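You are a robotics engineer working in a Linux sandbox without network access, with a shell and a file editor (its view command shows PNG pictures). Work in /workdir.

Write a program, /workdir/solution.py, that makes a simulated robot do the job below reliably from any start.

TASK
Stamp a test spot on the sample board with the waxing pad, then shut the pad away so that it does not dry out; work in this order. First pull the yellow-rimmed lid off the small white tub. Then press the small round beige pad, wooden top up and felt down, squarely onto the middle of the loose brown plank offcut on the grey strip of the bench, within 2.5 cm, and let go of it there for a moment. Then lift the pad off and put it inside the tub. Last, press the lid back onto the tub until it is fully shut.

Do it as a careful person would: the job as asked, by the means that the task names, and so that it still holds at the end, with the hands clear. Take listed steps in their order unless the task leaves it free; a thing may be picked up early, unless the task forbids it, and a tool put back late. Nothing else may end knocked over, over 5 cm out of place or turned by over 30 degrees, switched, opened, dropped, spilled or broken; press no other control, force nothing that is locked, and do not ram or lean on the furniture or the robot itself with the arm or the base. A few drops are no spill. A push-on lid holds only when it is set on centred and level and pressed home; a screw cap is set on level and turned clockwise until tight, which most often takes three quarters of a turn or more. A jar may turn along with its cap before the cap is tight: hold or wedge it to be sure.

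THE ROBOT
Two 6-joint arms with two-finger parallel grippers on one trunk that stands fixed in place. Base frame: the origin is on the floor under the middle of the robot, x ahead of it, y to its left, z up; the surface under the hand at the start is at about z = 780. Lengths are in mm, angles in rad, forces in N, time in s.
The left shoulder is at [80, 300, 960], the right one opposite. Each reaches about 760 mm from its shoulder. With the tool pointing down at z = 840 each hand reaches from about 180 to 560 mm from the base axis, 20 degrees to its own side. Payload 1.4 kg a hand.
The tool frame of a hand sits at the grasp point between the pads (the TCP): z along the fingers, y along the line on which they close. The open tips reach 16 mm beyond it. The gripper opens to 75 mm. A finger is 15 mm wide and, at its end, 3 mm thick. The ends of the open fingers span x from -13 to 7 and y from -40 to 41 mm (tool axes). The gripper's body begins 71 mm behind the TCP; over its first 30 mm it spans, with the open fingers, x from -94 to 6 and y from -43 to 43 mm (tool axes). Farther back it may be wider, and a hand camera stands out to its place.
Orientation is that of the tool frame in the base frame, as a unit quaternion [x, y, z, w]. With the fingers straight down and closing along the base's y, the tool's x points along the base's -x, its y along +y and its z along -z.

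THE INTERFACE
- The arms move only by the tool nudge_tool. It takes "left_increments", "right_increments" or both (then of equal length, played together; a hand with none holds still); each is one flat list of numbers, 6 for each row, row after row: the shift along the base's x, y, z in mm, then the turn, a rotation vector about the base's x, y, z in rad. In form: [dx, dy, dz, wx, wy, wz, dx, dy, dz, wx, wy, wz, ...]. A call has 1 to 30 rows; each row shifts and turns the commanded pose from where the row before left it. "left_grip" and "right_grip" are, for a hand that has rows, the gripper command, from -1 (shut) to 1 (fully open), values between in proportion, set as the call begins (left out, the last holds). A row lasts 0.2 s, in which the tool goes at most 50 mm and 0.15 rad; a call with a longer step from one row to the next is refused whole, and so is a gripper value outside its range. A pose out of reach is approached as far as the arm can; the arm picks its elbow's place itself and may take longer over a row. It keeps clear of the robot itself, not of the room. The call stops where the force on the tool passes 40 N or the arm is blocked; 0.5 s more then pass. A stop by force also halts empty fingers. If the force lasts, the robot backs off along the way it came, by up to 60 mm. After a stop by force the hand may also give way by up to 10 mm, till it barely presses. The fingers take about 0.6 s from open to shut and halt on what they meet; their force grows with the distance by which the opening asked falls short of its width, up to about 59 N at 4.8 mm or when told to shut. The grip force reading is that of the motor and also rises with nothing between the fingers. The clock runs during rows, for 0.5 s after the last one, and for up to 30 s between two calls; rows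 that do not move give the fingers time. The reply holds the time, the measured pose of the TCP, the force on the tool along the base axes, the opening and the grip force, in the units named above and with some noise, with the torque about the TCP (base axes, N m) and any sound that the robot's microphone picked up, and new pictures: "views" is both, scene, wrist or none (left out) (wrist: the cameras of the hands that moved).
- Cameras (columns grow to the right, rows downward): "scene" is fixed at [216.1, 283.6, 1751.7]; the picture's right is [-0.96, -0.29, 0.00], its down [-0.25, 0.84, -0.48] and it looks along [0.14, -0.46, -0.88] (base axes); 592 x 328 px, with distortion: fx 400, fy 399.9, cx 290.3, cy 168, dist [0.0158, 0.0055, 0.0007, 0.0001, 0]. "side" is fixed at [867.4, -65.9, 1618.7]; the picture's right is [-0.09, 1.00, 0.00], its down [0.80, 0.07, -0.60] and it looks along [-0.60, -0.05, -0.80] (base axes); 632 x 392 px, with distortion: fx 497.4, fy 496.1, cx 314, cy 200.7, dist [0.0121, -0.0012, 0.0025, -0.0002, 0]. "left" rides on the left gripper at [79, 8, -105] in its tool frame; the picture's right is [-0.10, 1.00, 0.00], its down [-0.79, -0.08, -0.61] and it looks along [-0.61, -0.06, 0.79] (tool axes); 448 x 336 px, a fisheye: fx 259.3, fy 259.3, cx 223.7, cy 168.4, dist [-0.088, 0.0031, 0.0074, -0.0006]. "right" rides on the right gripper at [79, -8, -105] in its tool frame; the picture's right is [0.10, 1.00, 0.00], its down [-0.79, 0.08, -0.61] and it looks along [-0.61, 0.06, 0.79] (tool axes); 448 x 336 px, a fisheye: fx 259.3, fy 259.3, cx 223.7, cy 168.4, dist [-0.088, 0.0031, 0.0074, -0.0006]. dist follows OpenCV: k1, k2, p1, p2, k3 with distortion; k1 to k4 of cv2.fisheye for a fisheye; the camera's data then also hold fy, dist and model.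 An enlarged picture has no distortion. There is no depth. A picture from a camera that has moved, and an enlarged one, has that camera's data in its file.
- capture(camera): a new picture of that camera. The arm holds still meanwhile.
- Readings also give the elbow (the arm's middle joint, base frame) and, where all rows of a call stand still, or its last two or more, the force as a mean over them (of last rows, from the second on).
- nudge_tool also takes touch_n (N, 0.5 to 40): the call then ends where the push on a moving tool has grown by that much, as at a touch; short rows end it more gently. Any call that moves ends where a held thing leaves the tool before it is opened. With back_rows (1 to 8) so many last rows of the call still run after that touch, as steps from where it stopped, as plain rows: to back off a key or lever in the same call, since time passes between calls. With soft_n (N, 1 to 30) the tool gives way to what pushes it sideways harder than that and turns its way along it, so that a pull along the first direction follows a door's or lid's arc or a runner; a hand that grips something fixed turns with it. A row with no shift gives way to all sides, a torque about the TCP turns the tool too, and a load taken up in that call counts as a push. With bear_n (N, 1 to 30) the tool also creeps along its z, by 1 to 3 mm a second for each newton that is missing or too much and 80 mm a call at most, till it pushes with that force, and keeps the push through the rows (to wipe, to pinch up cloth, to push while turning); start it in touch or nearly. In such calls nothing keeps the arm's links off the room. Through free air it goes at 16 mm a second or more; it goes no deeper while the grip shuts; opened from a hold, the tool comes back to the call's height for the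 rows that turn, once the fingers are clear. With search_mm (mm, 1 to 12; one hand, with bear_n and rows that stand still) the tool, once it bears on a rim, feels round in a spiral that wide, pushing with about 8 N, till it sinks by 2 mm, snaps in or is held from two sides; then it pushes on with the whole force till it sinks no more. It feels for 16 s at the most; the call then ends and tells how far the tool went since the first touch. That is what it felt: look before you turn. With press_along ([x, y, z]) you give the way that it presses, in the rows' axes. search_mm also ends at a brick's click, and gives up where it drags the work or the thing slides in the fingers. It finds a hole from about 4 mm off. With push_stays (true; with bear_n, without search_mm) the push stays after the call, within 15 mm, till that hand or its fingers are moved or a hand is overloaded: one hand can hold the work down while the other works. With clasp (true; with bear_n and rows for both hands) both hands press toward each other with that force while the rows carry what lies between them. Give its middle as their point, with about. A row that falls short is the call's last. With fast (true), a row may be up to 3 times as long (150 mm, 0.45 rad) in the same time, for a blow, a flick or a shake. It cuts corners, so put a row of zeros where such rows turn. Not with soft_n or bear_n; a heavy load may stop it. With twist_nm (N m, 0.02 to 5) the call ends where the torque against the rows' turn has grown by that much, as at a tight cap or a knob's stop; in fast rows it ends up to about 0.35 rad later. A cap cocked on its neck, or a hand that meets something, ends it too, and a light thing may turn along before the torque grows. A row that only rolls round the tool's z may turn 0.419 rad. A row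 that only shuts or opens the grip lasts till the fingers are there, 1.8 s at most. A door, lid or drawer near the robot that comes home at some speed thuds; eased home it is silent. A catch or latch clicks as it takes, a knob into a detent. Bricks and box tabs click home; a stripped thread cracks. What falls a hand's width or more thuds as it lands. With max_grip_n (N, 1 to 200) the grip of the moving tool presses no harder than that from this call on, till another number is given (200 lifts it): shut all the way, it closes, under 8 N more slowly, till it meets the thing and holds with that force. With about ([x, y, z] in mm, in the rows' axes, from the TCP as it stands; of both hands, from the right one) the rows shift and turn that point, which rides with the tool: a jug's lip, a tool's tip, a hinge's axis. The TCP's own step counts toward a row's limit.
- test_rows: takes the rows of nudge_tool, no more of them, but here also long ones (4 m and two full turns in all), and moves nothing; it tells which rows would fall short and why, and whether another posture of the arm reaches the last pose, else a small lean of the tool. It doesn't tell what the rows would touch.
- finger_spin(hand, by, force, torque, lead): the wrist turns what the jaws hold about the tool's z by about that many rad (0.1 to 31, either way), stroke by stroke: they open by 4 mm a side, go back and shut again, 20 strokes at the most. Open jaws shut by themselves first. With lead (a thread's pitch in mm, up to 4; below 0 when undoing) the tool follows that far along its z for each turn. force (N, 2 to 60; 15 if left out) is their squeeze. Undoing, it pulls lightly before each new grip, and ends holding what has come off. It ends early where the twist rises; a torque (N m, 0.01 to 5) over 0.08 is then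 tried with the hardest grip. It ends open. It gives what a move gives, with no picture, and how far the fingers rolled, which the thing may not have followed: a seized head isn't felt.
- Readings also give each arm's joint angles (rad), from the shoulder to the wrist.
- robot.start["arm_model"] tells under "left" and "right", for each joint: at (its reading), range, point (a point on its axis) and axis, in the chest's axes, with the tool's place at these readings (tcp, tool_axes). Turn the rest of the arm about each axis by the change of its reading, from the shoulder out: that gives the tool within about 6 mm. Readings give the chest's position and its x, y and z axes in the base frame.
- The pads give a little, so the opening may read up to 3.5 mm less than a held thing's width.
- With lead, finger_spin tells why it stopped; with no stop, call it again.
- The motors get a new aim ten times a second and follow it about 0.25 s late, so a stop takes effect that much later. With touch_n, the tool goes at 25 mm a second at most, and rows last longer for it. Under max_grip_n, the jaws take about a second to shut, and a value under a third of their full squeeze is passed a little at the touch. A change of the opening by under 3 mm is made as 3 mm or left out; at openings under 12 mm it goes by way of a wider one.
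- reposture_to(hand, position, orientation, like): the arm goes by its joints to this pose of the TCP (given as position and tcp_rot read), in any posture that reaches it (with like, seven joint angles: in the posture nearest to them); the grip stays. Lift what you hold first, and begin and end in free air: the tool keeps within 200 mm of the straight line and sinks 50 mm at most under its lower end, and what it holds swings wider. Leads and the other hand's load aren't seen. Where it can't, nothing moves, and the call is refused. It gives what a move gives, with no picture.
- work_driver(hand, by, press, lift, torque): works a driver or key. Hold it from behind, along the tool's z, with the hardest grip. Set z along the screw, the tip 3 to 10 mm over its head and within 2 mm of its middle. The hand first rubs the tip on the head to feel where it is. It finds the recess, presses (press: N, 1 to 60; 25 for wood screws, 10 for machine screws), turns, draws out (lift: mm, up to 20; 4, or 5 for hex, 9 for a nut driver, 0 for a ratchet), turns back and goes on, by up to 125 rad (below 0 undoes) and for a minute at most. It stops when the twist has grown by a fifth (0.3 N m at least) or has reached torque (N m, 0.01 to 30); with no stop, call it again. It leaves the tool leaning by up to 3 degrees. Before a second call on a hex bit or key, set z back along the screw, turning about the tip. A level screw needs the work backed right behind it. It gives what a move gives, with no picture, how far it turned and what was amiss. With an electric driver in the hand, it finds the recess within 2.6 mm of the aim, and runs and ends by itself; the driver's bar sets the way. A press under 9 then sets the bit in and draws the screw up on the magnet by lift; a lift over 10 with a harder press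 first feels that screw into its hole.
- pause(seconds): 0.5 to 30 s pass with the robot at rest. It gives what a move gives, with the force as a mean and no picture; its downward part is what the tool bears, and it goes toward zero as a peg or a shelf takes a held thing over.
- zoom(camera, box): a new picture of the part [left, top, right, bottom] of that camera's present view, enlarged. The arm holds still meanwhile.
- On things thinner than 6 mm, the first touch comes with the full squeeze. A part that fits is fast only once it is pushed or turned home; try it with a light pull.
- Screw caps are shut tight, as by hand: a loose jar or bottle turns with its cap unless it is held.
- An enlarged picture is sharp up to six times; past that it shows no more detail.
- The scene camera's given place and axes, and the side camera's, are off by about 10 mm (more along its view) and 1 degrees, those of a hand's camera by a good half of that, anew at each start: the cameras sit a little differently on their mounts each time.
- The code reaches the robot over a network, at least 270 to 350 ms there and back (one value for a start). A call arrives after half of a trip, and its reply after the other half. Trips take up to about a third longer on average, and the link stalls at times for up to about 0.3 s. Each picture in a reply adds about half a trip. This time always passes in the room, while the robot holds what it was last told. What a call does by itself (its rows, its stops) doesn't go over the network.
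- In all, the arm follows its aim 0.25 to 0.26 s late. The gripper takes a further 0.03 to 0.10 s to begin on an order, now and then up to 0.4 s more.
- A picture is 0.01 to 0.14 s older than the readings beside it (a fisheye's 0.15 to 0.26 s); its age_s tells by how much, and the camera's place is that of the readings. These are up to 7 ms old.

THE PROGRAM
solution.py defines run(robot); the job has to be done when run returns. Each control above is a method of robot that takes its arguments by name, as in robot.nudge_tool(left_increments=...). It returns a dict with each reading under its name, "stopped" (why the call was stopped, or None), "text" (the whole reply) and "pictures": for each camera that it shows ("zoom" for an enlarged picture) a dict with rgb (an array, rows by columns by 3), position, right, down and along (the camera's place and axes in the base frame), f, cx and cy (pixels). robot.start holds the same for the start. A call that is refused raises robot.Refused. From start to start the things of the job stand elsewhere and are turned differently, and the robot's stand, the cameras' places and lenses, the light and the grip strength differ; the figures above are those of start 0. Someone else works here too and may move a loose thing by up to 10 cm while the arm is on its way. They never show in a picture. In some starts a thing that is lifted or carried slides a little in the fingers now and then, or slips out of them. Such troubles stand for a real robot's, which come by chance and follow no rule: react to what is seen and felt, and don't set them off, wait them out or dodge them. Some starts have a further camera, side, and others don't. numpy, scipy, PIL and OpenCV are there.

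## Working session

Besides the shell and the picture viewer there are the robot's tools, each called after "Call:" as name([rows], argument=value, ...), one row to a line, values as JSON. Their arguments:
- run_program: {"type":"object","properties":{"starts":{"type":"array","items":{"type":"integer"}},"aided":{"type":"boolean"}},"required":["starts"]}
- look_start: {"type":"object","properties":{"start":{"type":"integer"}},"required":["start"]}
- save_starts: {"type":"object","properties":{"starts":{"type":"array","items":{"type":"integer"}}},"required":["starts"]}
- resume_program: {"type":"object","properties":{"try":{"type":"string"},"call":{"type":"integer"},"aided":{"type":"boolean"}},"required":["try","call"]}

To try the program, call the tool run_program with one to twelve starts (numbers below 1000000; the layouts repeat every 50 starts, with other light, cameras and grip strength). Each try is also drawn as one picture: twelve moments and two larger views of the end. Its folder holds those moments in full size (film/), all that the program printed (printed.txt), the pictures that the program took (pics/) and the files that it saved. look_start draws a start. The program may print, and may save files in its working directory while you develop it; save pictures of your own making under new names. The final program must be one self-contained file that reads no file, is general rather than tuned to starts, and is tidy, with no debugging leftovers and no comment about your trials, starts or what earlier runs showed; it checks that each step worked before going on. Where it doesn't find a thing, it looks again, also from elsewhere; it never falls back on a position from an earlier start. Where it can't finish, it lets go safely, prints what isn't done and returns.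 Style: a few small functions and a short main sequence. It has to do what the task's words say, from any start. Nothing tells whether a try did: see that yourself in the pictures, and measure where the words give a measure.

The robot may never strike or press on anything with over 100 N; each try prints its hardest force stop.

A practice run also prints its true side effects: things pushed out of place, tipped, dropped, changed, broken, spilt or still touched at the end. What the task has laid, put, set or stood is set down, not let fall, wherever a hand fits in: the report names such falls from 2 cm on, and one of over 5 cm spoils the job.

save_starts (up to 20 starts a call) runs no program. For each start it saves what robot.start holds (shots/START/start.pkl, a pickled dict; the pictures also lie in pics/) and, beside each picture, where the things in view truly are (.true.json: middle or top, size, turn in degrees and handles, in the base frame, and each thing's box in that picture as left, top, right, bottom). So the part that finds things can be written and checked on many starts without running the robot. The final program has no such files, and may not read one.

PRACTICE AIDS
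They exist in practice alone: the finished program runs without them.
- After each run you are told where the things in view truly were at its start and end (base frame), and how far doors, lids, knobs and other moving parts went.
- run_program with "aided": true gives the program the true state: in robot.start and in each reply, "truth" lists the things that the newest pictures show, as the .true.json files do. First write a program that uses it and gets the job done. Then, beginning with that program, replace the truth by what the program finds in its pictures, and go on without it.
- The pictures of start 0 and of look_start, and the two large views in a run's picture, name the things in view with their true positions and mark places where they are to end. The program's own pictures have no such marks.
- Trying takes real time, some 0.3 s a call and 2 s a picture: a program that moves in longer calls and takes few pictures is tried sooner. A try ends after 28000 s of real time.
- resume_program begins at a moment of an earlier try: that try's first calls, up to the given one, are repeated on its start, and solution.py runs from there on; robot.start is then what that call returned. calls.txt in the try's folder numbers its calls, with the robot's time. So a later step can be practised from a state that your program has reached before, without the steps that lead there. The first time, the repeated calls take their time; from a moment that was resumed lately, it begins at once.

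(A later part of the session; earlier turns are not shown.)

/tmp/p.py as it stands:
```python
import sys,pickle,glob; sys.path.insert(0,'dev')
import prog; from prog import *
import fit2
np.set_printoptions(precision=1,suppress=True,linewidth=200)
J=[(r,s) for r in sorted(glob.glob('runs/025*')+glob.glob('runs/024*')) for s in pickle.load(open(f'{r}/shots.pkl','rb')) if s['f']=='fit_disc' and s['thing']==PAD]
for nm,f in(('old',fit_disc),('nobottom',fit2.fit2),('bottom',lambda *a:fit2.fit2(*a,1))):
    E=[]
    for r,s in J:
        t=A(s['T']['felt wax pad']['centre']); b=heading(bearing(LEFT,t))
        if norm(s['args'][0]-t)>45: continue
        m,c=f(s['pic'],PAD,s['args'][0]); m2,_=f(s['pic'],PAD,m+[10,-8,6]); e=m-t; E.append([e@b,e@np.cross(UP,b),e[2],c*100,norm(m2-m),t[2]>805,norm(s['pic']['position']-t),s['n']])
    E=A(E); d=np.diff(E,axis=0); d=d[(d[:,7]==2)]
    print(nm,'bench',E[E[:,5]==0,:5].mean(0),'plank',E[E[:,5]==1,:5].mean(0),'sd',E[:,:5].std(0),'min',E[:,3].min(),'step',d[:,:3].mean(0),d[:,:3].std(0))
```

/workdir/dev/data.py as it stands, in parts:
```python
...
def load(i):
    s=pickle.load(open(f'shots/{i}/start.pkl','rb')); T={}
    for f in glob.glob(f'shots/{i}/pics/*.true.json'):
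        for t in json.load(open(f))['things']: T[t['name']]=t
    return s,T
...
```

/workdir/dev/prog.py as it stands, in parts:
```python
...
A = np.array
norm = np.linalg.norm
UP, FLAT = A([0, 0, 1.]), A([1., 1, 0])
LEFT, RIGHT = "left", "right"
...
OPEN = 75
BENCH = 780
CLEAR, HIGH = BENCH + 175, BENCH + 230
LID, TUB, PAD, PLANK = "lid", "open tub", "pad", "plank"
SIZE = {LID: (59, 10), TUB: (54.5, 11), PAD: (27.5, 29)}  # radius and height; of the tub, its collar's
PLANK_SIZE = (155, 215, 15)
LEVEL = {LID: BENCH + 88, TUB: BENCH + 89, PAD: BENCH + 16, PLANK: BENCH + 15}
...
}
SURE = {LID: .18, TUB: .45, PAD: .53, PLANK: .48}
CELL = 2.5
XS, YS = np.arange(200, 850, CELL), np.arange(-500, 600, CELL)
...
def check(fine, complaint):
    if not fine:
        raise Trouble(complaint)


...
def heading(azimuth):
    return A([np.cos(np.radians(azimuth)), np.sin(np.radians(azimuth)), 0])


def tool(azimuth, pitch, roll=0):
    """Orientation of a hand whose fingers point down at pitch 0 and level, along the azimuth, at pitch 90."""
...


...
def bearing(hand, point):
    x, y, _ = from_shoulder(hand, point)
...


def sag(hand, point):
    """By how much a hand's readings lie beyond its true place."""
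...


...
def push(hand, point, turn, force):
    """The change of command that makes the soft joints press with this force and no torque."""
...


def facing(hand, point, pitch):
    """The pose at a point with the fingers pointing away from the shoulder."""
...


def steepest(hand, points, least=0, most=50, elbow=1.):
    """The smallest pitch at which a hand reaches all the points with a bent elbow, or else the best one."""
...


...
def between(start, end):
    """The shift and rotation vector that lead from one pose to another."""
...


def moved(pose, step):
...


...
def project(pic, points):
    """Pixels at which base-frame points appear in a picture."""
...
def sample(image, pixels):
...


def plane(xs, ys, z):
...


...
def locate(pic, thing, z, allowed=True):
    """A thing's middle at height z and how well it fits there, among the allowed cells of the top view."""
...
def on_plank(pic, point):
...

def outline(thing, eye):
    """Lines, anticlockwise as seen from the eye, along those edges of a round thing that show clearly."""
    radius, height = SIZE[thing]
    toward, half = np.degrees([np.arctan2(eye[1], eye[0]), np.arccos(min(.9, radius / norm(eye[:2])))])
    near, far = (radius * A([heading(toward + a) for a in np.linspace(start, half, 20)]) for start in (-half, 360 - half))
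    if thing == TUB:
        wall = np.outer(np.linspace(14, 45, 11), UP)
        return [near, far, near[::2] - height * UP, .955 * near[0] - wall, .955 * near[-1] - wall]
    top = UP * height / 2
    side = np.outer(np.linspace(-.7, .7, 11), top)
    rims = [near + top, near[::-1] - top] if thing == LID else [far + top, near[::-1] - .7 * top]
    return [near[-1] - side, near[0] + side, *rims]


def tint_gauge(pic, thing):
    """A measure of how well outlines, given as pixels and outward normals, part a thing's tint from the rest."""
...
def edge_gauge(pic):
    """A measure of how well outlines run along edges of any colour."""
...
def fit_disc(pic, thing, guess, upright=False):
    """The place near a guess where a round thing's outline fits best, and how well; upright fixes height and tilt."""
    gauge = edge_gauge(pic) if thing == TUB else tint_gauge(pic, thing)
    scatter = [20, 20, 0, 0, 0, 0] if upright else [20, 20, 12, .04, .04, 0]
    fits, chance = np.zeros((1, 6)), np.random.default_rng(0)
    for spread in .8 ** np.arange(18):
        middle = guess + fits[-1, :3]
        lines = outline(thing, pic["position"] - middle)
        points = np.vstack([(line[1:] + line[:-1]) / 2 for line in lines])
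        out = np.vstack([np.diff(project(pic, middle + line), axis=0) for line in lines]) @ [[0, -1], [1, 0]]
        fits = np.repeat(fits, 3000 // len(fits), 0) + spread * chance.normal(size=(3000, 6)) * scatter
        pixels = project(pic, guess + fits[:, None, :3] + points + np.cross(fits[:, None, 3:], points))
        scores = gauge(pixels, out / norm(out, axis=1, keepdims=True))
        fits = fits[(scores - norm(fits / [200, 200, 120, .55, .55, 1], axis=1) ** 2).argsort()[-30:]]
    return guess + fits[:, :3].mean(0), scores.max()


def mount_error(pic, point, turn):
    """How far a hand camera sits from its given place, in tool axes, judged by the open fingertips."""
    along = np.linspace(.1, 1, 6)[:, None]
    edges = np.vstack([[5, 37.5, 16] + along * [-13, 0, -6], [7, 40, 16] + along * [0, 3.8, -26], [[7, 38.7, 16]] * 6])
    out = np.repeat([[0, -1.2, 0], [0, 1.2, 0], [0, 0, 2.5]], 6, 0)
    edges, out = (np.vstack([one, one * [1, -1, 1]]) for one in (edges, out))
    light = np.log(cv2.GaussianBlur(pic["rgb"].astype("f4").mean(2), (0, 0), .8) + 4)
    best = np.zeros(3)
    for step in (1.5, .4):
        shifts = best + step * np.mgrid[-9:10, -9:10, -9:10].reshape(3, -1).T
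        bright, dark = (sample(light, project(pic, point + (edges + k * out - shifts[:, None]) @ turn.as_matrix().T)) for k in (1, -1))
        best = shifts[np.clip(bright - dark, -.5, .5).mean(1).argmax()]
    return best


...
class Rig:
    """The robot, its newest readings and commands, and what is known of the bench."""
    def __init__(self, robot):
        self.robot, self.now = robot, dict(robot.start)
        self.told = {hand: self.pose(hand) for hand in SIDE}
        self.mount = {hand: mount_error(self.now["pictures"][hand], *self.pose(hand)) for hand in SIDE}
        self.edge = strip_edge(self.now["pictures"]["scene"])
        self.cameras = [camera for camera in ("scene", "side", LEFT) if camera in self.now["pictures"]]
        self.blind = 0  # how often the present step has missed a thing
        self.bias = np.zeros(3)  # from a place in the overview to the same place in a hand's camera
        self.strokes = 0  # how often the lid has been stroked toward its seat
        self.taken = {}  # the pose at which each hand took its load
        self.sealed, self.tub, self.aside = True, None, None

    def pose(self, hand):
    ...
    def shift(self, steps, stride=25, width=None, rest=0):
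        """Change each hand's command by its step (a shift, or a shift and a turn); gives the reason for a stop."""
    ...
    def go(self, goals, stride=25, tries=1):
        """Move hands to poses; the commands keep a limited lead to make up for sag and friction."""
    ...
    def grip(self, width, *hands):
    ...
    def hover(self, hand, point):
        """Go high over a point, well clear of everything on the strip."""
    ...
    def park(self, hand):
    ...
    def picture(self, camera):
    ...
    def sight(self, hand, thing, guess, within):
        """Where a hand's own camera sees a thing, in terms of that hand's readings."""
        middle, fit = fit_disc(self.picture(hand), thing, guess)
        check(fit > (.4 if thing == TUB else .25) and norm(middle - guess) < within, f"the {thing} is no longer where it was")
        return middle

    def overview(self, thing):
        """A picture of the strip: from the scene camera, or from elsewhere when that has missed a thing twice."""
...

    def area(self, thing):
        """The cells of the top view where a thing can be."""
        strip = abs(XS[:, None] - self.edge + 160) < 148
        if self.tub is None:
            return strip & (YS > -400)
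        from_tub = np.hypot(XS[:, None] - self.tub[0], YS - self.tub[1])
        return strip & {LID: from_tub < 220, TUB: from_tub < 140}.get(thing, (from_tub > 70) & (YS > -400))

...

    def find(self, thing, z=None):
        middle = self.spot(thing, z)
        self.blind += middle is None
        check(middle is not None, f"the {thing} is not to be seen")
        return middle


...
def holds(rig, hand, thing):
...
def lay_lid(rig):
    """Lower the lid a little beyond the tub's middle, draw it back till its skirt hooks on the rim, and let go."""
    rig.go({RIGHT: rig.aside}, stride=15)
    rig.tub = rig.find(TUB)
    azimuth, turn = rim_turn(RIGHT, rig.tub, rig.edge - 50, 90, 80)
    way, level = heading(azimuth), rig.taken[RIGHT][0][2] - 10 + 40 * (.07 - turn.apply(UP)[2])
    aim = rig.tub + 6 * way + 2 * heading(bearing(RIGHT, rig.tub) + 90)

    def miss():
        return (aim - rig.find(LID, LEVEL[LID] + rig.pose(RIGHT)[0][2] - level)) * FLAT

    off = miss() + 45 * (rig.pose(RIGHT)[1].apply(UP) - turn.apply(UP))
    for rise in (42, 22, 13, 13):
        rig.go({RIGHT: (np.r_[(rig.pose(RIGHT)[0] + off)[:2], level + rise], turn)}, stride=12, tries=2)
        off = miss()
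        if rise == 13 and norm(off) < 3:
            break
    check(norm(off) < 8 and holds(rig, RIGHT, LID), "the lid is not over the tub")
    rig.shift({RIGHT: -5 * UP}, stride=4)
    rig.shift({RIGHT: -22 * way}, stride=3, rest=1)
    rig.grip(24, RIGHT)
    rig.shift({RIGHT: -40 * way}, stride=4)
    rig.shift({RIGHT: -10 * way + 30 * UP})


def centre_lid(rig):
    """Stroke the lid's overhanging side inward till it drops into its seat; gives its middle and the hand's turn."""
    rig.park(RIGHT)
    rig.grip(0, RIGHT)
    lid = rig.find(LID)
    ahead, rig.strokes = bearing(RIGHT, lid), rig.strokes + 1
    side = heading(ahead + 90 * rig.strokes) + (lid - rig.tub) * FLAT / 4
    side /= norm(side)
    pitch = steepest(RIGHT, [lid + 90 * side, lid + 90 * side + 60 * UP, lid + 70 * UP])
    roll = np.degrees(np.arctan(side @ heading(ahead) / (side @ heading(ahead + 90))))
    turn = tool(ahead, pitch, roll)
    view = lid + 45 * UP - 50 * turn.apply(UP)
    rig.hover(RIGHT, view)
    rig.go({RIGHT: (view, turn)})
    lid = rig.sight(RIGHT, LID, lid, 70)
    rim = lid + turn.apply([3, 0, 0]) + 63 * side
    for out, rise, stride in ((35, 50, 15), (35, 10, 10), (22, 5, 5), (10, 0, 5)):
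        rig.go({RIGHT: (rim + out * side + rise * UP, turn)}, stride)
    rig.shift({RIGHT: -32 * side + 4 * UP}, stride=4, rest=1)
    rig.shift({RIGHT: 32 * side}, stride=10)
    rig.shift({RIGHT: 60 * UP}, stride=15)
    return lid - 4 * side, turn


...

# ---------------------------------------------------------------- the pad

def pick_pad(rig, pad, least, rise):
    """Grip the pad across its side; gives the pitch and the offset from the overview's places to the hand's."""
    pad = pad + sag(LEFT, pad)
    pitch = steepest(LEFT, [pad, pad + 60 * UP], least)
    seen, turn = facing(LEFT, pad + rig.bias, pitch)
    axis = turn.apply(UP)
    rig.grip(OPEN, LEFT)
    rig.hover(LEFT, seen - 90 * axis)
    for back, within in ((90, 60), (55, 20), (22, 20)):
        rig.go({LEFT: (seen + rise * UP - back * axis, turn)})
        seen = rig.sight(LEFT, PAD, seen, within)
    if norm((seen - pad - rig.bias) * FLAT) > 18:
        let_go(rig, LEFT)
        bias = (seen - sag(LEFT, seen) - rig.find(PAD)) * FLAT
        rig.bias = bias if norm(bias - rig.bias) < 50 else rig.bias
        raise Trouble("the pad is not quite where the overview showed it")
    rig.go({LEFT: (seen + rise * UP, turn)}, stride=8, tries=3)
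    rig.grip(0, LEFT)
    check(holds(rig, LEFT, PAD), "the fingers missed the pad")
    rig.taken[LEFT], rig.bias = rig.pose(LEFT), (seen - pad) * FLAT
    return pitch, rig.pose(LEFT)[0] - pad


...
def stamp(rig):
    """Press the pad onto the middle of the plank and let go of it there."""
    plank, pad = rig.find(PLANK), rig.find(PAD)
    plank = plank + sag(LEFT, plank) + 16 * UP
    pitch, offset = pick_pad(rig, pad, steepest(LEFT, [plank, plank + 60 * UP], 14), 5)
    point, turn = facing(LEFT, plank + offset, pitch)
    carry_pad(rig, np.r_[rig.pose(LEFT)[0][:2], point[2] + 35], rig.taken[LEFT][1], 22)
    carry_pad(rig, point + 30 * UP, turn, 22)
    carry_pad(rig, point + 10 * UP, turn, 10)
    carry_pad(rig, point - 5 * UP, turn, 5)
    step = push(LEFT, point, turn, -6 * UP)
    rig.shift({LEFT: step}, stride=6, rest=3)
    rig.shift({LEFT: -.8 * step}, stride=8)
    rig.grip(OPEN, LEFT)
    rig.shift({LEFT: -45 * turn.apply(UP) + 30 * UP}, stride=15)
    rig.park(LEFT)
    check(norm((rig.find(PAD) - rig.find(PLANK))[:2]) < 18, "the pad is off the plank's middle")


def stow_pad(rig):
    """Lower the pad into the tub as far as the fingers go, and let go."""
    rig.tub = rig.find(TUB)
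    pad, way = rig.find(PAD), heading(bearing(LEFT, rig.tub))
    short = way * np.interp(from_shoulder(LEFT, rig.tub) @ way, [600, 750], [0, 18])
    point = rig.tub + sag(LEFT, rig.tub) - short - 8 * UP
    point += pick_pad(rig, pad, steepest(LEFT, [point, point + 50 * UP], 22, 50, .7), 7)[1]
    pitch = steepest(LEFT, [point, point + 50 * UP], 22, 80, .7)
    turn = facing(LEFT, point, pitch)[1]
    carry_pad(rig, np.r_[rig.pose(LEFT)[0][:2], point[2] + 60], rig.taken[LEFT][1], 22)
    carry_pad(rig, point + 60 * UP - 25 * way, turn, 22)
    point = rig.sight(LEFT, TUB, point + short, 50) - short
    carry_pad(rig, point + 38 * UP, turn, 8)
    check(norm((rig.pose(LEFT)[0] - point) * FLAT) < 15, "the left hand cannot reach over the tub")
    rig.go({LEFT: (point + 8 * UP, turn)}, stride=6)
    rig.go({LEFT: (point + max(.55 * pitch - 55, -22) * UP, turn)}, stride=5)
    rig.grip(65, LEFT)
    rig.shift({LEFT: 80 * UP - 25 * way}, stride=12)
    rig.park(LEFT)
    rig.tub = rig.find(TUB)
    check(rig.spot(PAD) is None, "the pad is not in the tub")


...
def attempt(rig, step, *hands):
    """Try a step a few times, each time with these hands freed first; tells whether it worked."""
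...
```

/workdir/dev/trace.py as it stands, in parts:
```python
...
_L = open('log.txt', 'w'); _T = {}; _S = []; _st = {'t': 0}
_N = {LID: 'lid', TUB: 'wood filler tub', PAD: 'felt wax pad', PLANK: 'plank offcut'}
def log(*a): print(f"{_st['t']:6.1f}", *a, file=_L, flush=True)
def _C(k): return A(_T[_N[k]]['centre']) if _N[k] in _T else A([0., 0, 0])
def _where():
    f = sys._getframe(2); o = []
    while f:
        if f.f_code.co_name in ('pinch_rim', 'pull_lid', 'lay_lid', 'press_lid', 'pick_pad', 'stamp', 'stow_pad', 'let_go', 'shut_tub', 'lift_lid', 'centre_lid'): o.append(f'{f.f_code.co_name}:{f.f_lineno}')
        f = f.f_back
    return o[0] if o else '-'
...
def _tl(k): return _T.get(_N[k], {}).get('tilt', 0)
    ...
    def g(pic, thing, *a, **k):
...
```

```bash
cd /workdir; cat > dev/drop2.py <<'E'


# ======== data harness: move the upturned pad about and picture it
def rig_at(robot):
    for t in robot.start.get('truth') or []: _T[t['name']] = t
    robot.start.update(robot.nudge_tool(left_increments=[0] * 12, left_grip=1))
    pics = {}
    for cam in ('scene', 'side', LEFT, RIGHT):
        try: r = robot.capture(camera=cam); pics.update(r['pictures'])
        except robot.Refused: pass
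        for t in r.get('truth') or []: _T[t['name']] = t
    robot.start['pictures'] = pics
    rig = Rig(robot); rig.sealed = False
    return rig
def run(robot):
    rig = rig_at(robot); D = []
    def shot(cam, tag, **k):
        pic = rig.picture(cam); D.append(dict(pic=pic, cam=cam, tag=tag, T=dict(_T), pose=rig.pose(LEFT), edge=rig.edge, **k))
    off = A([1, -2, 3])
    try:
        for i, to in enumerate([(400, 90, 796), (360, 300, 796), (570, 10, 796), (580, 370, 796), (520, 160, 811), None]):
            rig.park(LEFT)
            for cam in rig.cameras[:-1]: shot(cam, i)
            c = _C(PAD); print(i, c, _tl(PAD))
            seen = c + off; pitch = steepest(LEFT, [seen, seen + 60 * UP], 22); turn = facing(LEFT, seen, pitch)[1]; axis = turn.apply(UP)
            rig.hover(LEFT, seen - 90 * axis)
            for back in (90, 55, 22):
                rig.go({LEFT: (seen + 5 * UP - back * axis, turn)}); shot(LEFT, i, back=back, guess=seen)
            if to is None: break
            rig.go({LEFT: (seen + 5 * UP, turn)}, stride=8, tries=3); rig.grip(0, LEFT)
            p, t = facing(LEFT, A(to) + off + 5 * UP, pitch)
            rig.shift({LEFT: 40 * UP}); rig.go({LEFT: (p + 35 * UP, t)}); rig.go({LEFT: (p, t)}, 8, 2); rig.grip(OPEN, LEFT); rig.shift({LEFT: -45 * t.apply(UP) + 30 * UP})
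    except Trouble as e: print(e)
    pickle.dump(D, open('drops.pkl', 'wb'))
E
cat dev/prog.py dev/trace.py dev/drop2.py > solution.py
```

```text
(no output)
```

Call:
resume_program(try="036_start4", call=106, aided=true)

```text
start 4: the program ran to its end; ended at 355 s after 125 calls; force stops 0; side effects: filler tub/cap is still touched; picture: runs/038_start4/film.png
truly, at the start (base frame, mm): wood filler tub middle [462.0, -101.0, 825.0], turned 102.0 degrees; felt wax pad middle [381.0, 68.0, 796.0], turned 7.0 degrees; plank offcut middle [551.0, 175.0, 787.0], turned -3.0 degrees; lid middle [462.0, -101.0, 868.0], turned 102.0 degrees; floor wax tin middle [470.0, 480.0, 794.0], turned 90.0 degrees; moisture meter middle [495.0, -600.0, 791.0], turned 180.0 degrees; rubber mallet middle [740.0, 170.0, 827.0], turned 98.0 degrees; spray bottle middle [750.0, 470.0, 933.0], turned -100.0 degrees; tape measure middle [715.0, -50.0, 831.0], turned 120.0 degrees; spray bottle trigger middle [756.0, 506.0, 1023.0], turned to -0.0 degrees (shut 0.0, open 20.0); tapping block middle [820.0, -188.0, 813.0], turned 38.0 degrees
truly, at the end (base frame, mm): wood filler tub middle [460.0, -101.0, 825.0], turned 102.0 degrees; felt wax pad middle [526.0, 159.0, 811.0], turned -97.0 degrees; plank offcut middle [552.0, 175.0, 787.0], turned -3.0 degrees; lid middle [505.0, -256.0, 907.0], turned 83.0 degrees; rubber mallet middle [740.0, 170.0, 827.0], turned 98.0 degrees; tape measure middle [715.0, -50.0, 831.0], turned 120.0 degrees; floor wax tin middle [470.0, 480.0, 794.0], turned 90.0 degrees; moisture meter middle [495.0, -600.0, 791.0], turned 180.0 degrees; sponge middle [875.0, 50.0, 814.0]; tapping block middle [820.0,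 -188.0, 813.0], turned 38.0 degrees; spray bottle middle [750.0, 470.0, 933.0], turned -100.0 degrees; sanding block middle [910.0, 210.0, 813.0], turned 105.0 degrees; masking tape middle [880.0, 370.0, 810.0], turned 90.0 degrees
truly, parts that move: spray bottle trigger turns from 0 (shut) to 20 (open) degrees: -0 at the start, -0 to -0 on the way, -0 at the end
0 [597. 221. 811.] 180
1 [399.  91. 796.] 180
2 [358. 297. 796.] 180
3 [566.  21. 796.] 180
4 [579. 366. 796.] 180
5 [526. 159. 811.] 180
```

```bash
cd /workdir; cat > dev/fall.py <<'E'
import sys,pickle,glob,numpy as np,cv2; sys.path.insert(0,'dev')
from prog import *
D=[dict(d,run=f.split('/')[1]) for f in sorted(glob.glob('runs/*/drops.pkl')) for d in pickle.load(open(f,'rb'))]
D=[d for d in D if d['T']['felt wax pad']['centre'][2]>700]
def C(d): return A(d['T']['felt wax pad']['centre'],float)
def crop(d,im=None,size=130):
    c=d.get('guess',C(d)); u=project(d['pic'],c); r=int(np.clip(60*d['pic']['f']/norm(d['pic']['position']-c),25,130))
    return cv2.resize(cv2.getRectSubPix(d['pic']['rgb'] if im is None else im,(2*r,2*r),tuple(map(float,u))),(size,size),interpolation=cv2.INTER_CUBIC)
def mont(T,n):
    while len(T)%n: T.append(T[0]*0)
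    cv2.imwrite('viz/m.png',np.vstack([np.hstack(T[i:i+n]) for i in range(0,len(T),n)])[...,::-1])
if __name__=='__main__':
    mont([crop(d,size=110) for d in D if d.get('back')!=55],10)
    for d in D:
        t=d['T']['felt wax pad']
        if t.get('tilt')==180 and d.get('back') in (None,90):
            pic=d['pic']; light=np.log(cv2.GaussianBlur(pic['rgb'].astype('f4'),(0,0),.6)+4); look=np.dstack([light[...,:2]-light[...,1:],light[...,1]])
            b=sample(look,project(pic,plane(np.arange(380,600,5),np.arange(-400,500,5),BENCH))); g=b[(np.abs(b[...,:2]-[.06,.08])<.16).all(-1)&(b[...,2]>4.2)]
            c=d.get('guess',C(d))+16*UP; f=sample(look,project(pic,plane(c[0]+np.arange(-8,9,4),c[1]+np.arange(-8,9,4),c[2]))).reshape(-1,3).mean(0)
            print(d['cam'],d['tag'],np.round(f-np.median(g,0),2),np.round(np.percentile(g[:,2],[10,50,90,98]),2))
E
python3 dev/fall.py
```

```text
scene 0 [0.01 0.02 0.14] [4.76 4.99 5.2  5.43]
side 0 [0.01 0.02 0.14] [4.81 5.04 5.23 5.47]
left 0 [0.   0.02 0.2 ] [4.73 4.96 5.08 5.14]
scene 1 [0.02 0.04 0.03] [4.71 5.   5.2  5.43]
side 1 [ 0.02  0.04 -0.02] [4.76 5.06 5.23 5.47]
left 1 [0.02 0.03 0.07] [4.63 4.9  5.16 5.2 ]
scene 2 [0.01 0.04 0.08] [4.76 5.   5.21 5.42]
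side 2 [0.01 0.03 0.08] [4.8  5.05 5.23 5.47]
left 2 [0.01 0.03 0.16] [4.62 4.93 5.05 5.11]
scene 3 [0.01 0.03 0.17] [4.75 4.99 5.21 5.42]
side 3 [0.01 0.02 0.16] [4.79 5.05 5.24 5.47]
left 3 [0.   0.01 0.41] [4.37 4.68 4.93 5.04]
scene 4 [0.01 0.03 0.12] [4.74 4.99 5.21 5.42]
side 4 [0.01 0.03 0.13] [4.79 5.04 5.24 5.47]
left 4 [0.   0.02 0.25] [4.46 4.77 4.87 4.91]
scene 5 [0.01 0.02 0.14] [4.76 5.   5.2  5.42]
side 5 [0.01 0.03 0.14] [4.8  5.06 5.23 5.47]
left 5 [0.   0.02 0.32] [4.55 4.86 5.08 5.16]
```

View /workdir/viz/m.png

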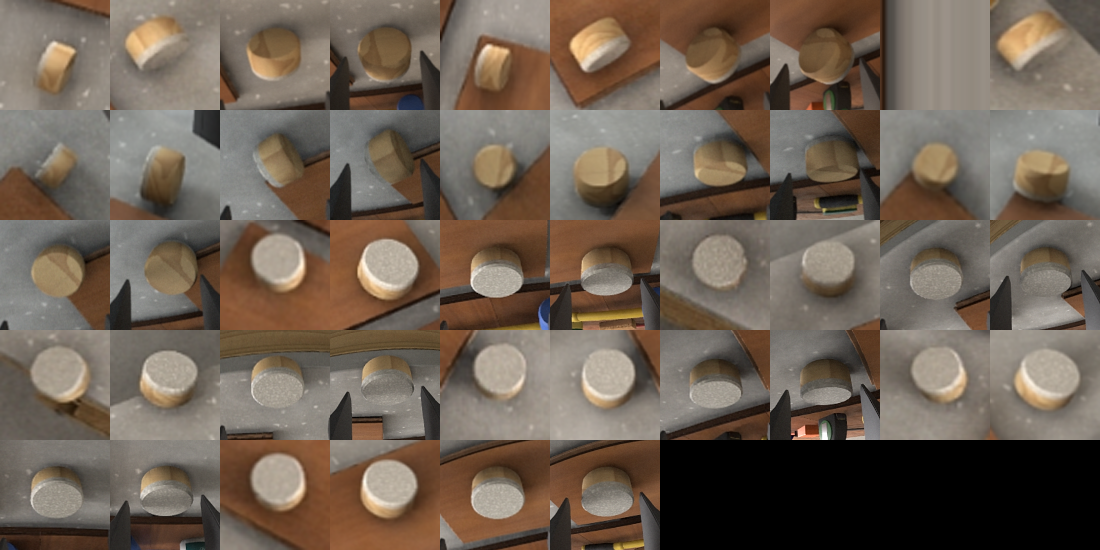

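```bash
cd /workdir; python3 - <<'E'
s=open('dev/prog.py').read()
def rep(a,b):
    global s
    assert s.count(a)==1,a
    s=s.replace(a,b)
rep('''LID, TUB, PAD, PLANK = "lid", "open tub", "pad", "plank"
SIZE = {LID: (59, 10), TUB: (54.5, 11), PAD: (27.5, 29)}  # radius and height; of the tub, its collar's''',
'''LID, TUB, PAD, UPTURNED, PLANK = "lid", "open tub", "pad", "upturned pad", "plank"
SIZE = {LID: (59, 10), TUB: (54.5, 11), PAD: (27.5, 29), UPTURNED: (27.5, 31)}  # radius and height (tub: of its collar)''')
rep('''    rims = [near + top, near[::-1] - top] if thing == LID else [far + top, near[::-1] - .7 * top]
    return [near[-1] - side, near[0] + side, *rims]''',
'''    rims = {LID: [near + top, near[::-1] - top], PAD: [far + top, near[::-1] - .7 * top],
            UPTURNED: [far + top, near + top, near[::-1] - .8 * top]}[thing]
    return [near[-1] - side, near[0] + side, *rims]''')
rep("gauge = edge_gauge(pic) if thing == TUB else tint_gauge(pic, thing)","gauge = edge_gauge(pic) if thing in (TUB, UPTURNED) else tint_gauge(pic, thing)")
rep('''def mount_error(''','''def locate_felt(pic, allowed):
    """The middle of a pad that lies felt up, on the strip or the plank, and how well a round edge fits its top."""
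    ring = SIZE[UPTURNED][0] * A([heading(azimuth) for azimuth in range(0, 360, 10)])
    middles = np.vstack([plane(XS, YS, LEVEL[PAD] + rise)[allowed][::3] for rise in (0, PLANK_SIZE[2])])
    inner, outer = (project(pic, middles[:, None] + 16 * UP + ring * scale) for scale in (1, 1.1))
    fits = edge_gauge(pic)(inner, (outer - inner) / norm(outer - inner, axis=2, keepdims=True))
    return middles[fits.argmax()], fits.max()


def mount_error(''')
open('dev/prog.py','w').write(s)
E
cat > dev/fall2.py <<'E'
from fall import *
import time
def area(d):
    t=d['T']['wood filler tub']['centre']; ft=np.hypot(XS[:,None]-t[0],YS-t[1])
    return (abs(XS[:,None]-d['edge']+160)<148)&(ft>85)&(YS>-400)&(YS<470)
for d in D:
    t=d['T']['felt wax pad']; c=C(d); pic=d['pic']
    if d['cam']!=LEFT:
        a=locate(pic,PAD,796,area(d)); t0=time.time(); b=locate_felt(pic,area(d))
        print(d['run'][4:],d['tag'],d['cam'],'tilt',t.get('tilt',0),'wood',(a[0]-c).round(),'%.2f'%a[1],'felt',(b[0]-c).round(),'%.2f'%b[1])
for d in D:
    t=d['T']['felt wax pad']; pic=d['pic']
    if d['cam']==LEFT:
        g=d['guess']; k=UPTURNED if t.get('tilt')==180 else PAD
        R=[fit_disc(pic,k,g+e) for e in ([0,0,0],[12,-10,10],[-12,10,-12])]
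        print(d['run'][4:],d['tag'],d['back'],'tilt',t.get('tilt',0),*[f"{(r[0]-g).round().astype(int)} {r[1]:.2f}" for r in R])
E
python3 dev/fall2.py | sed 's/\. / /g; s/  */ /g'
```

```text
start10 0 scene tilt 90 wood [ -6 17 -12.] 0.52 felt [-14 13 3.] 0.42
start10 0 side tilt 90 wood [-25 11 -12.] 0.37 felt [-56 186 3.] 0.39
start10 1 scene tilt 90 wood [ 2 14 -27.] 0.55 felt [ -3 15 -12.] 0.53
start10 1 side tilt 90 wood [-24 9 -27.] 0.40 felt [-10 0 -12.] 0.47
start10 2 scene tilt 90 wood [ 73 -880 -12.] 0.12 felt [ 13 -461 3.] 0.32
start10 2 side tilt 90 wood [-25 -29 -12.] 0.11 felt [-107 -38 3.] 0.44
start66 0 scene tilt 90 wood [ -1 7 -12.] 0.39 felt [ 22 156 3.] 0.30
start66 0 side tilt 90 wood [ -3 -1 -12.] 0.46 felt [ 42 -236 3.] 0.29
start66 1 scene tilt 0 wood [1 5 0.] 0.81 felt [-1 1 0.] 0.64
start66 1 side tilt 0 wood [10 6 -0.] 0.68 felt [12 6 0.] 0.48
start66 2 scene tilt 22 wood [ 0 3 -9.] 0.80 felt [-0 -1 6.] 0.59
start66 2 side tilt 22 wood [ 5 1 -9.] 0.69 felt [34 24 -9.] 0.42
start4 0 scene tilt 180 wood [-237 -611 -15.] 0.29 felt [13 2 0.] 0.79
start4 0 side tilt 180 wood [ -3 1 -15.] 0.21 felt [-2 2 0.] 0.76
start4 1 scene tilt 180 wood [ -40 -481 -0.] 0.32 felt [14 -1 0.] 0.74
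start4 1 side tilt 180 wood [ 7 2 -0.] 0.23 felt [ 6 -1 15.] 0.67
start4 2 scene tilt 180 wood [ 1 -687 0.] 0.29 felt [ 10 -10 15.] 0.73
start4 2 side tilt 180 wood [ 6 -2 0.] 0.30 felt [ 7 -4 15.] 0.70
start4 3 scene tilt 180 wood [-207 -411 -0.] 0.29 felt [14 -1 0.] 0.72
start4 3 side tilt 180 wood [6 2 0.] 0.12 felt [-4 4 0.] 0.72
start4 4 scene tilt 180 wood [-220 -755 -0.] 0.29 felt [ 8 -8 15.] 0.68
start4 4 side tilt 180 wood [ 3 -6 0.] 0.24 felt [-4 2 0.] 0.64
start4 5 scene tilt 180 wood [-167 -457 -15.] 0.30 felt [ 16 4 -15.] 0.81
start4 5 side tilt 180 wood [ -2 3 -15.] 0.21 felt [-4 4 0.] 0.79
start10 0 90 tilt 90 [ 2 0 -7] 0.81 [ 2 0 -7] 0.80 [ 2 0 -7] 0.81
start10 0 55 tilt 90 [-2 1 -1] 0.77 [-2 1 -1] 0.77 [-2 1 -2] 0.77
start10 0 22 tilt 90 [-5 1 3] 0.70 [-5 1 3] 0.70 [-5 1 3] 0.70
start10 1 90 tilt 90 [-2 -1 -2] 0.62 [-2 -1 -2] 0.62 [-1 -3 -5] 0.61
start10 1 55 tilt 90 [-4 3 4] 0.62 [-4 3 4] 0.62 [-4 3 4] 0.62
start10 1 22 tilt 90 [-3 3 5] 0.58 [-2 3 5] 0.58 [-3 3 5] 0.58
start66 0 90 tilt 90 [ 5 1 -11] 0.43 [ 5 1 -10] 0.43 [ 5 1 -11] 0.43
start66 0 55 tilt 90 [ 35 5 -33] 0.50 [ 0 3 -5] 0.40 [ 36 5 -33] 0.50
start66 0 22 tilt 90 [ 30 2 -44] 0.61 [ 28 6 -21] 0.45 [ 31 2 -45] 0.61
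start66 1 90 tilt 0 [-1 6 0] 0.88 [-1 6 0] 0.88 [-1 6 0] 0.88
start66 1 55 tilt 0 [-2 9 -1] 0.92 [-2 9 -1] 0.92 [-2 9 -1] 0.92
start66 1 22 tilt 0 [-1 8 -2] 0.89 [-1 8 -2] 0.89 [-1 8 -1] 0.89
start66 2 90 tilt 22 [-2 6 -3] 0.81 [-3 6 -2] 0.81 [-2 6 -3] 0.81
start66 2 55 tilt 22 [-3 9 -4] 0.78 [-3 9 -4] 0.78 [-3 9 -4] 0.78
start66 2 22 tilt 22 [-5 9 -4] 0.75 [-5 9 -3] 0.75 [-5 9 -3] 0.75
start4 0 90 tilt 180 [-1 2 -3] 0.74 [-1 2 -3] 0.74 [ 0 2 -4] 0.74
start4 0 55 tilt 180 [-1 2 -2] 0.71 [-1 2 -2] 0.71 [-1 2 -3] 0.71
start4 0 22 tilt 180 [ 0 2 -3] 0.66 [ 0 2 -3] 0.66 [ 1 2 -3] 0.65
start4 1 90 tilt 180 [ 1 1 -3] 0.62 [ 0 1 -3] 0.62 [ 1 1 -3] 0.62
start4 1 55 tilt 180 [ 0 1 -2] 0.55 [ 0 1 -2] 0.55 [ 0 1 -2] 0.55
start4 1 22 tilt 180 [ 0 1 -3] 0.44 [ 0 1 -2] 0.45 [ 0 1 -2] 0.45
start4 2 90 tilt 180 [-1 2 -5] 0.60 [-1 2 -4] 0.60 [-1 2 -5] 0.60
start4 2 55 tilt 180 [ 0 3 -4] 0.58 [-1 3 -4] 0.58 [ 0 3 -4] 0.58
start4 2 22 tilt 180 [-1 3 -5] 0.51 [-1 3 -5] 0.51 [-1 3 -5] 0.51
start4 3 90 tilt 180 [ 0 0 -2] 0.61 [ 0 0 -2] 0.61 [ 0 0 -2] 0.61
start4 3 55 tilt 180 [-1 0 -1] 0.60 [-1 0 -1] 0.60 [ 0 0 -2] 0.60
start4 3 22 tilt 180 [ 2 0 -3] 0.60 [ 2 0 -3] 0.60 [ 2 0 -3] 0.60
start4 4 90 tilt 180 [-1 2 -5] 0.64 [-1 2 -4] 0.64 [-1 2 -5] 0.64
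start4 4 55 tilt 180 [-1 2 -3] 0.63 [-1 2 -3] 0.63 [-1 2 -3] 0.63
start4 4 22 tilt 180 [-1 1 -3] 0.57 [-1 1 -3] 0.57 [-1 1 -3] 0.57
start4 5 90 tilt 180 [ 0 3 -2] 0.76 [ 0 3 -2] 0.76 [ 0 3 -3] 0.76
start4 5 55 tilt 180 [ 0 2 -3] 0.74 [ 0 3 -2] 0.74 [ 1 2 -3] 0.74
start4 5 22 tilt 180 [ 0 2 -3] 0.67 [ 0 2 -2] 0.67 [ 0 2 -3] 0.67
```

```bash
cd /workdir; python3 - <<'E'
s=open('dev/prog.py').read()
def rep(a,b):
    global s
    assert s.count(a)==1,a
    s=s.replace(a,b)
i,j=s.index('def centre_lid(rig):'),s.index('# ---------------------------------------------------------------- the pad')
s=s[:i]+'''def find_lid(rig):
    """Where the overview shows the loose lid, with the right hand shut and out of the way."""
    rig.park(RIGHT)
    rig.grip(0, RIGHT)
    return rig.find(LID)


def sight_lid(rig, lid, turn):
    view = lid + 45 * UP - 50 * turn.apply(UP)
    rig.hover(RIGHT, view)
    rig.go({RIGHT: (view, turn)})
    return rig.sight(RIGHT, LID, lid, 70)


def centre_lid(rig):
    """Stroke the lid's overhanging side inward with the flat of a finger, so that it drops into its seat."""
    lid = find_lid(rig)
    ahead = bearing(RIGHT, lid)
    out, across = A([heading(ahead), heading(ahead + 90)]) @ (lid - rig.tub) + 1e-9
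    roll = np.clip(np.degrees(np.arctan(out / across)), -35, 35)
    side = np.sign(across) * heading(ahead + 90 - roll)
    turn = tool(ahead, steepest(RIGHT, [lid + 90 * side, lid + 90 * side + 60 * UP, lid + 70 * UP]), roll)
    rim = sight_lid(rig, lid, turn) + turn.apply([3, 0, 0]) + 63 * side
    for gap, rise, stride in ((35, 50, 15), (35, 10, 10), (22, 5, 5), (10, 0, 5)):
        rig.go({RIGHT: (rim + gap * side + rise * UP, turn)}, stride)
    rig.shift({RIGHT: -32 * side + 4 * UP}, stride=4, rest=1)
    rig.go({RIGHT: (rim + 35 * side, turn)}, stride=10, tries=3)
    rig.shift({RIGHT: 60 * UP}, stride=15)


def press_lid(rig):
    """Press the middle of the lid with the fingertips, harder and harder, until it snaps home."""
    lid = find_lid(rig)
    turn = facing(RIGHT, lid, steepest(RIGHT, [lid, lid + 90 * UP], 6))[1]
    point = sight_lid(rig, lid, turn) + 5 * UP - turn.apply([7, 0, 16])
    rig.go({RIGHT: (point + 30 * UP, turn)}, stride=12)
    rig.go({RIGHT: (point + 15 * UP, turn)}, stride=12, tries=2)
    above = moved(rig.told[RIGHT], np.r_[35 * UP, 0, 0, 0])
    rig.go({RIGHT: (point, turn)}, stride=4)
    for _ in range(8):
        if rig.shift({RIGHT: push(RIGHT, point, turn, -4 * UP)}, stride=6, rest=1) or rig.sealed:
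            break
    rig.shift({RIGHT: between(rig.told[RIGHT], above)}, stride=15)
    check(rig.sealed, "the lid did not snap home")


def shut_tub(rig):
    if holds(rig, RIGHT, LID):
        lay_lid(rig)
    else:
        centre_lid(rig)
    press_lid(rig)


'''+s[j:]
rep('''        self.strokes = 0  # how often the lid has been stroked toward its seat
''','')
rep("SURE = {LID: .18, TUB: .45, PAD: .53, PLANK: .48}","SURE = {LID: .18, TUB: .45, PAD: .53, UPTURNED: .52, PLANK: .48}")
i,j=s.index('    def area(self, thing):'),s.index('    def find(self, thing, z=None):')
s=s[:i]+'''    def area(self, thing, eye):
        """The cells of the top view where a thing can be: near the tub, or else not behind the tub's mouth."""
        strip = abs(XS[:, None] - self.edge + 160) < 148
        if self.tub is None:
            return strip & (YS > -400)
        if thing in (LID, TUB):
            return strip & (np.hypot(XS[:, None] - self.tub[0], YS - self.tub[1]) < {LID: 220, TUB: 140}[thing])
        behind = eye + (self.tub - eye) * (eye[2] - LEVEL[PAD]) / (eye[2] - LEVEL[TUB])
        return strip & (YS > -400) & (np.hypot(XS[:, None] - behind[0], YS - behind[1]) > 70)

    def spot(self, thing, z=None):
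        """Where a thing is seen on the strip, or None."""
        pic = self.overview(thing)
        area = self.area(thing, pic["position"])
        if thing == UPTURNED:
            middle, fit = locate_felt(pic, area)
        else:
            middle, fit = locate(pic, thing, z or LEVEL[thing] - 20 * (thing == TUB), area)
        if thing == TUB:
            middle, fit = fit_disc(pic, TUB, middle + 20 * UP, upright=True)
        if thing == PAD and on_plank(pic, middle):
            middle, fit = locate(pic, PAD, LEVEL[PAD] + PLANK_SIZE[2], area)
        return middle if fit > SURE[thing] else None

'''+s[j:]
rep('''def pick_pad(rig, pad, least, rise):
    """Grip the pad across its side; gives the pitch and the offset from the overview's places to the hand's."""
    pad = pad + sag(LEFT, pad)''','''def pick_pad(rig, thing, least, rise):
    """Grip the pad across its side; gives the pitch and the offset from the overview's places to the hand's."""
    pad = rig.find(thing)
    pad += sag(LEFT, pad)''')
rep("seen = rig.sight(LEFT, PAD, seen, within)","seen = rig.sight(LEFT, thing, seen, within)")
rep("bias = (seen - sag(LEFT, seen) - rig.find(PAD)) * FLAT","bias = (seen - sag(LEFT, seen) - rig.find(thing)) * FLAT")
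rep('''    plank, pad = rig.find(PLANK), rig.find(PAD)
    plank = plank + sag(LEFT, plank) + 16 * UP
    pitch, offset = pick_pad(rig, pad, steepest''','''    plank = rig.find(PLANK)
    plank += sag(LEFT, plank) + 16 * UP
    pitch, offset = pick_pad(rig, PAD, steepest''')
rep('''    pad, way = rig.find(PAD), heading(bearing(LEFT, rig.tub))
''','''    thing = UPTURNED if rig.spot(PAD) is None else PAD
    way = heading(bearing(LEFT, rig.tub))
''')
rep("point += pick_pad(rig, pad, steepest","point += pick_pad(rig, thing, steepest")
rep('''check(fit > (.4 if thing == TUB else .25) and''','''check(fit > {TUB: .4, UPTURNED: .35}.get(thing, .25) and''')
open('dev/prog.py','w').write(s)
t=open('dev/trace.py').read()
t=t.replace("PLANK: 'plank offcut'}","UPTURNED: 'felt wax pad', PLANK: 'plank offcut'}").replace("'centre_lid'):","'centre_lid'):")
open('dev/trace.py','w').write(t)
E
cat > dev/res1.py <<'E'


# ======== resume harness: from the stowing on
def run(robot):
    for t in robot.start.get('truth') or []: _T[t['name']] = t
    robot.start.update(robot.nudge_tool(left_increments=[0] * 12, left_grip=1))
    pics = {}
    for cam in ('scene', 'side', LEFT, RIGHT):
        try: r = robot.capture(camera=cam); pics.update(r['pictures'])
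        except robot.Refused: pass
        for t in r.get('truth') or []: _T[t['name']] = t
    robot.start['pictures'] = pics
    rig = Rig(robot); rig.sealed = False; rig.mount[RIGHT] = np.zeros(3)
    rig.tub = A([475, -98, 869.]); rig.bias = A([-25, -3, 0.]); rig.aside = rig.pose(RIGHT)
    rig.taken[RIGHT] = np.r_[rig.aside[0][:2], rig.aside[0][2] - 32], rig.aside[1]
    print(attempt(rig, stow_pad, LEFT), attempt(rig, shut_tub, LEFT), attempt(rig, stand_clear))
E
cat dev/prog.py dev/trace.py dev/res1.py > solution.py
```

```text
(no output)
```

Call:
resume_program(try="036_start4", call=106, aided=true)

```text
start 4: the program ran to its end; ended at 290 s after 79 calls; force stops 0; side effects: none; picture: runs/039_start4/film.png
truly, at the start (base frame, mm): wood filler tub middle [462.0, -101.0, 825.0], turned 102.0 degrees; felt wax pad middle [381.0, 68.0, 796.0], turned 7.0 degrees; plank offcut middle [551.0, 175.0, 787.0], turned -3.0 degrees; lid middle [462.0, -101.0, 868.0], turned 102.0 degrees; floor wax tin middle [470.0, 480.0, 794.0], turned 90.0 degrees; moisture meter middle [495.0, -600.0, 791.0], turned 180.0 degrees; rubber mallet middle [740.0, 170.0, 827.0], turned 98.0 degrees; spray bottle middle [750.0, 470.0, 933.0], turned -100.0 degrees; tape measure middle [715.0, -50.0, 831.0], turned 120.0 degrees; spray bottle trigger middle [756.0, 506.0, 1023.0], turned to -0.0 degrees (shut 0.0, open 20.0); tapping block middle [820.0, -188.0, 813.0], turned 38.0 degrees
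truly, at the end (base frame, mm): wood filler tub middle [456.0, -108.0, 825.0], turned 103.0 degrees; felt wax pad middle [451.0, -103.0, 800.0], turned -118.0 degrees; plank offcut middle [551.0, 175.0, 787.0], turned -3.0 degrees; floor wax tin middle [470.0, 480.0, 794.0], turned 90.0 degrees; moisture meter middle [495.0, -600.0, 791.0], turned 180.0 degrees
truly, parts that move: spray bottle trigger turns from 0 (shut) to 20 (open) degrees: -0 at the start, -0 to -0 on the way, -0 at the end
True True True
```

```bash
cd /workdir; cat > dev/force.py <<'E'


# ======== harness: lid only, laid badly on purpose
def run(robot):
    for t in robot.start.get('truth') or []: _T[t['name']] = t
    rig = Rig(robot)
    print(attempt(rig, pull_lid, LEFT, RIGHT), attempt(rig, shut_tub, LEFT), attempt(rig, stand_clear))
E
sed 's/rig.shift({RIGHT: -22 \* way}, stride=3, rest=1)/rig.shift({RIGHT: 6 * UP}); rig.go({RIGHT: (rig.pose(RIGHT)[0] - 8 * way + 11 * heading(47 * round(rig.tub[1] \/ 8)), turn)}, 4, 3)/' dev/prog.py > /tmp/p.py; grep -c '11 \* heading' /tmp/p.py; cat /tmp/p.py dev/trace.py dev/force.py > solution.py
```

```text
1
```

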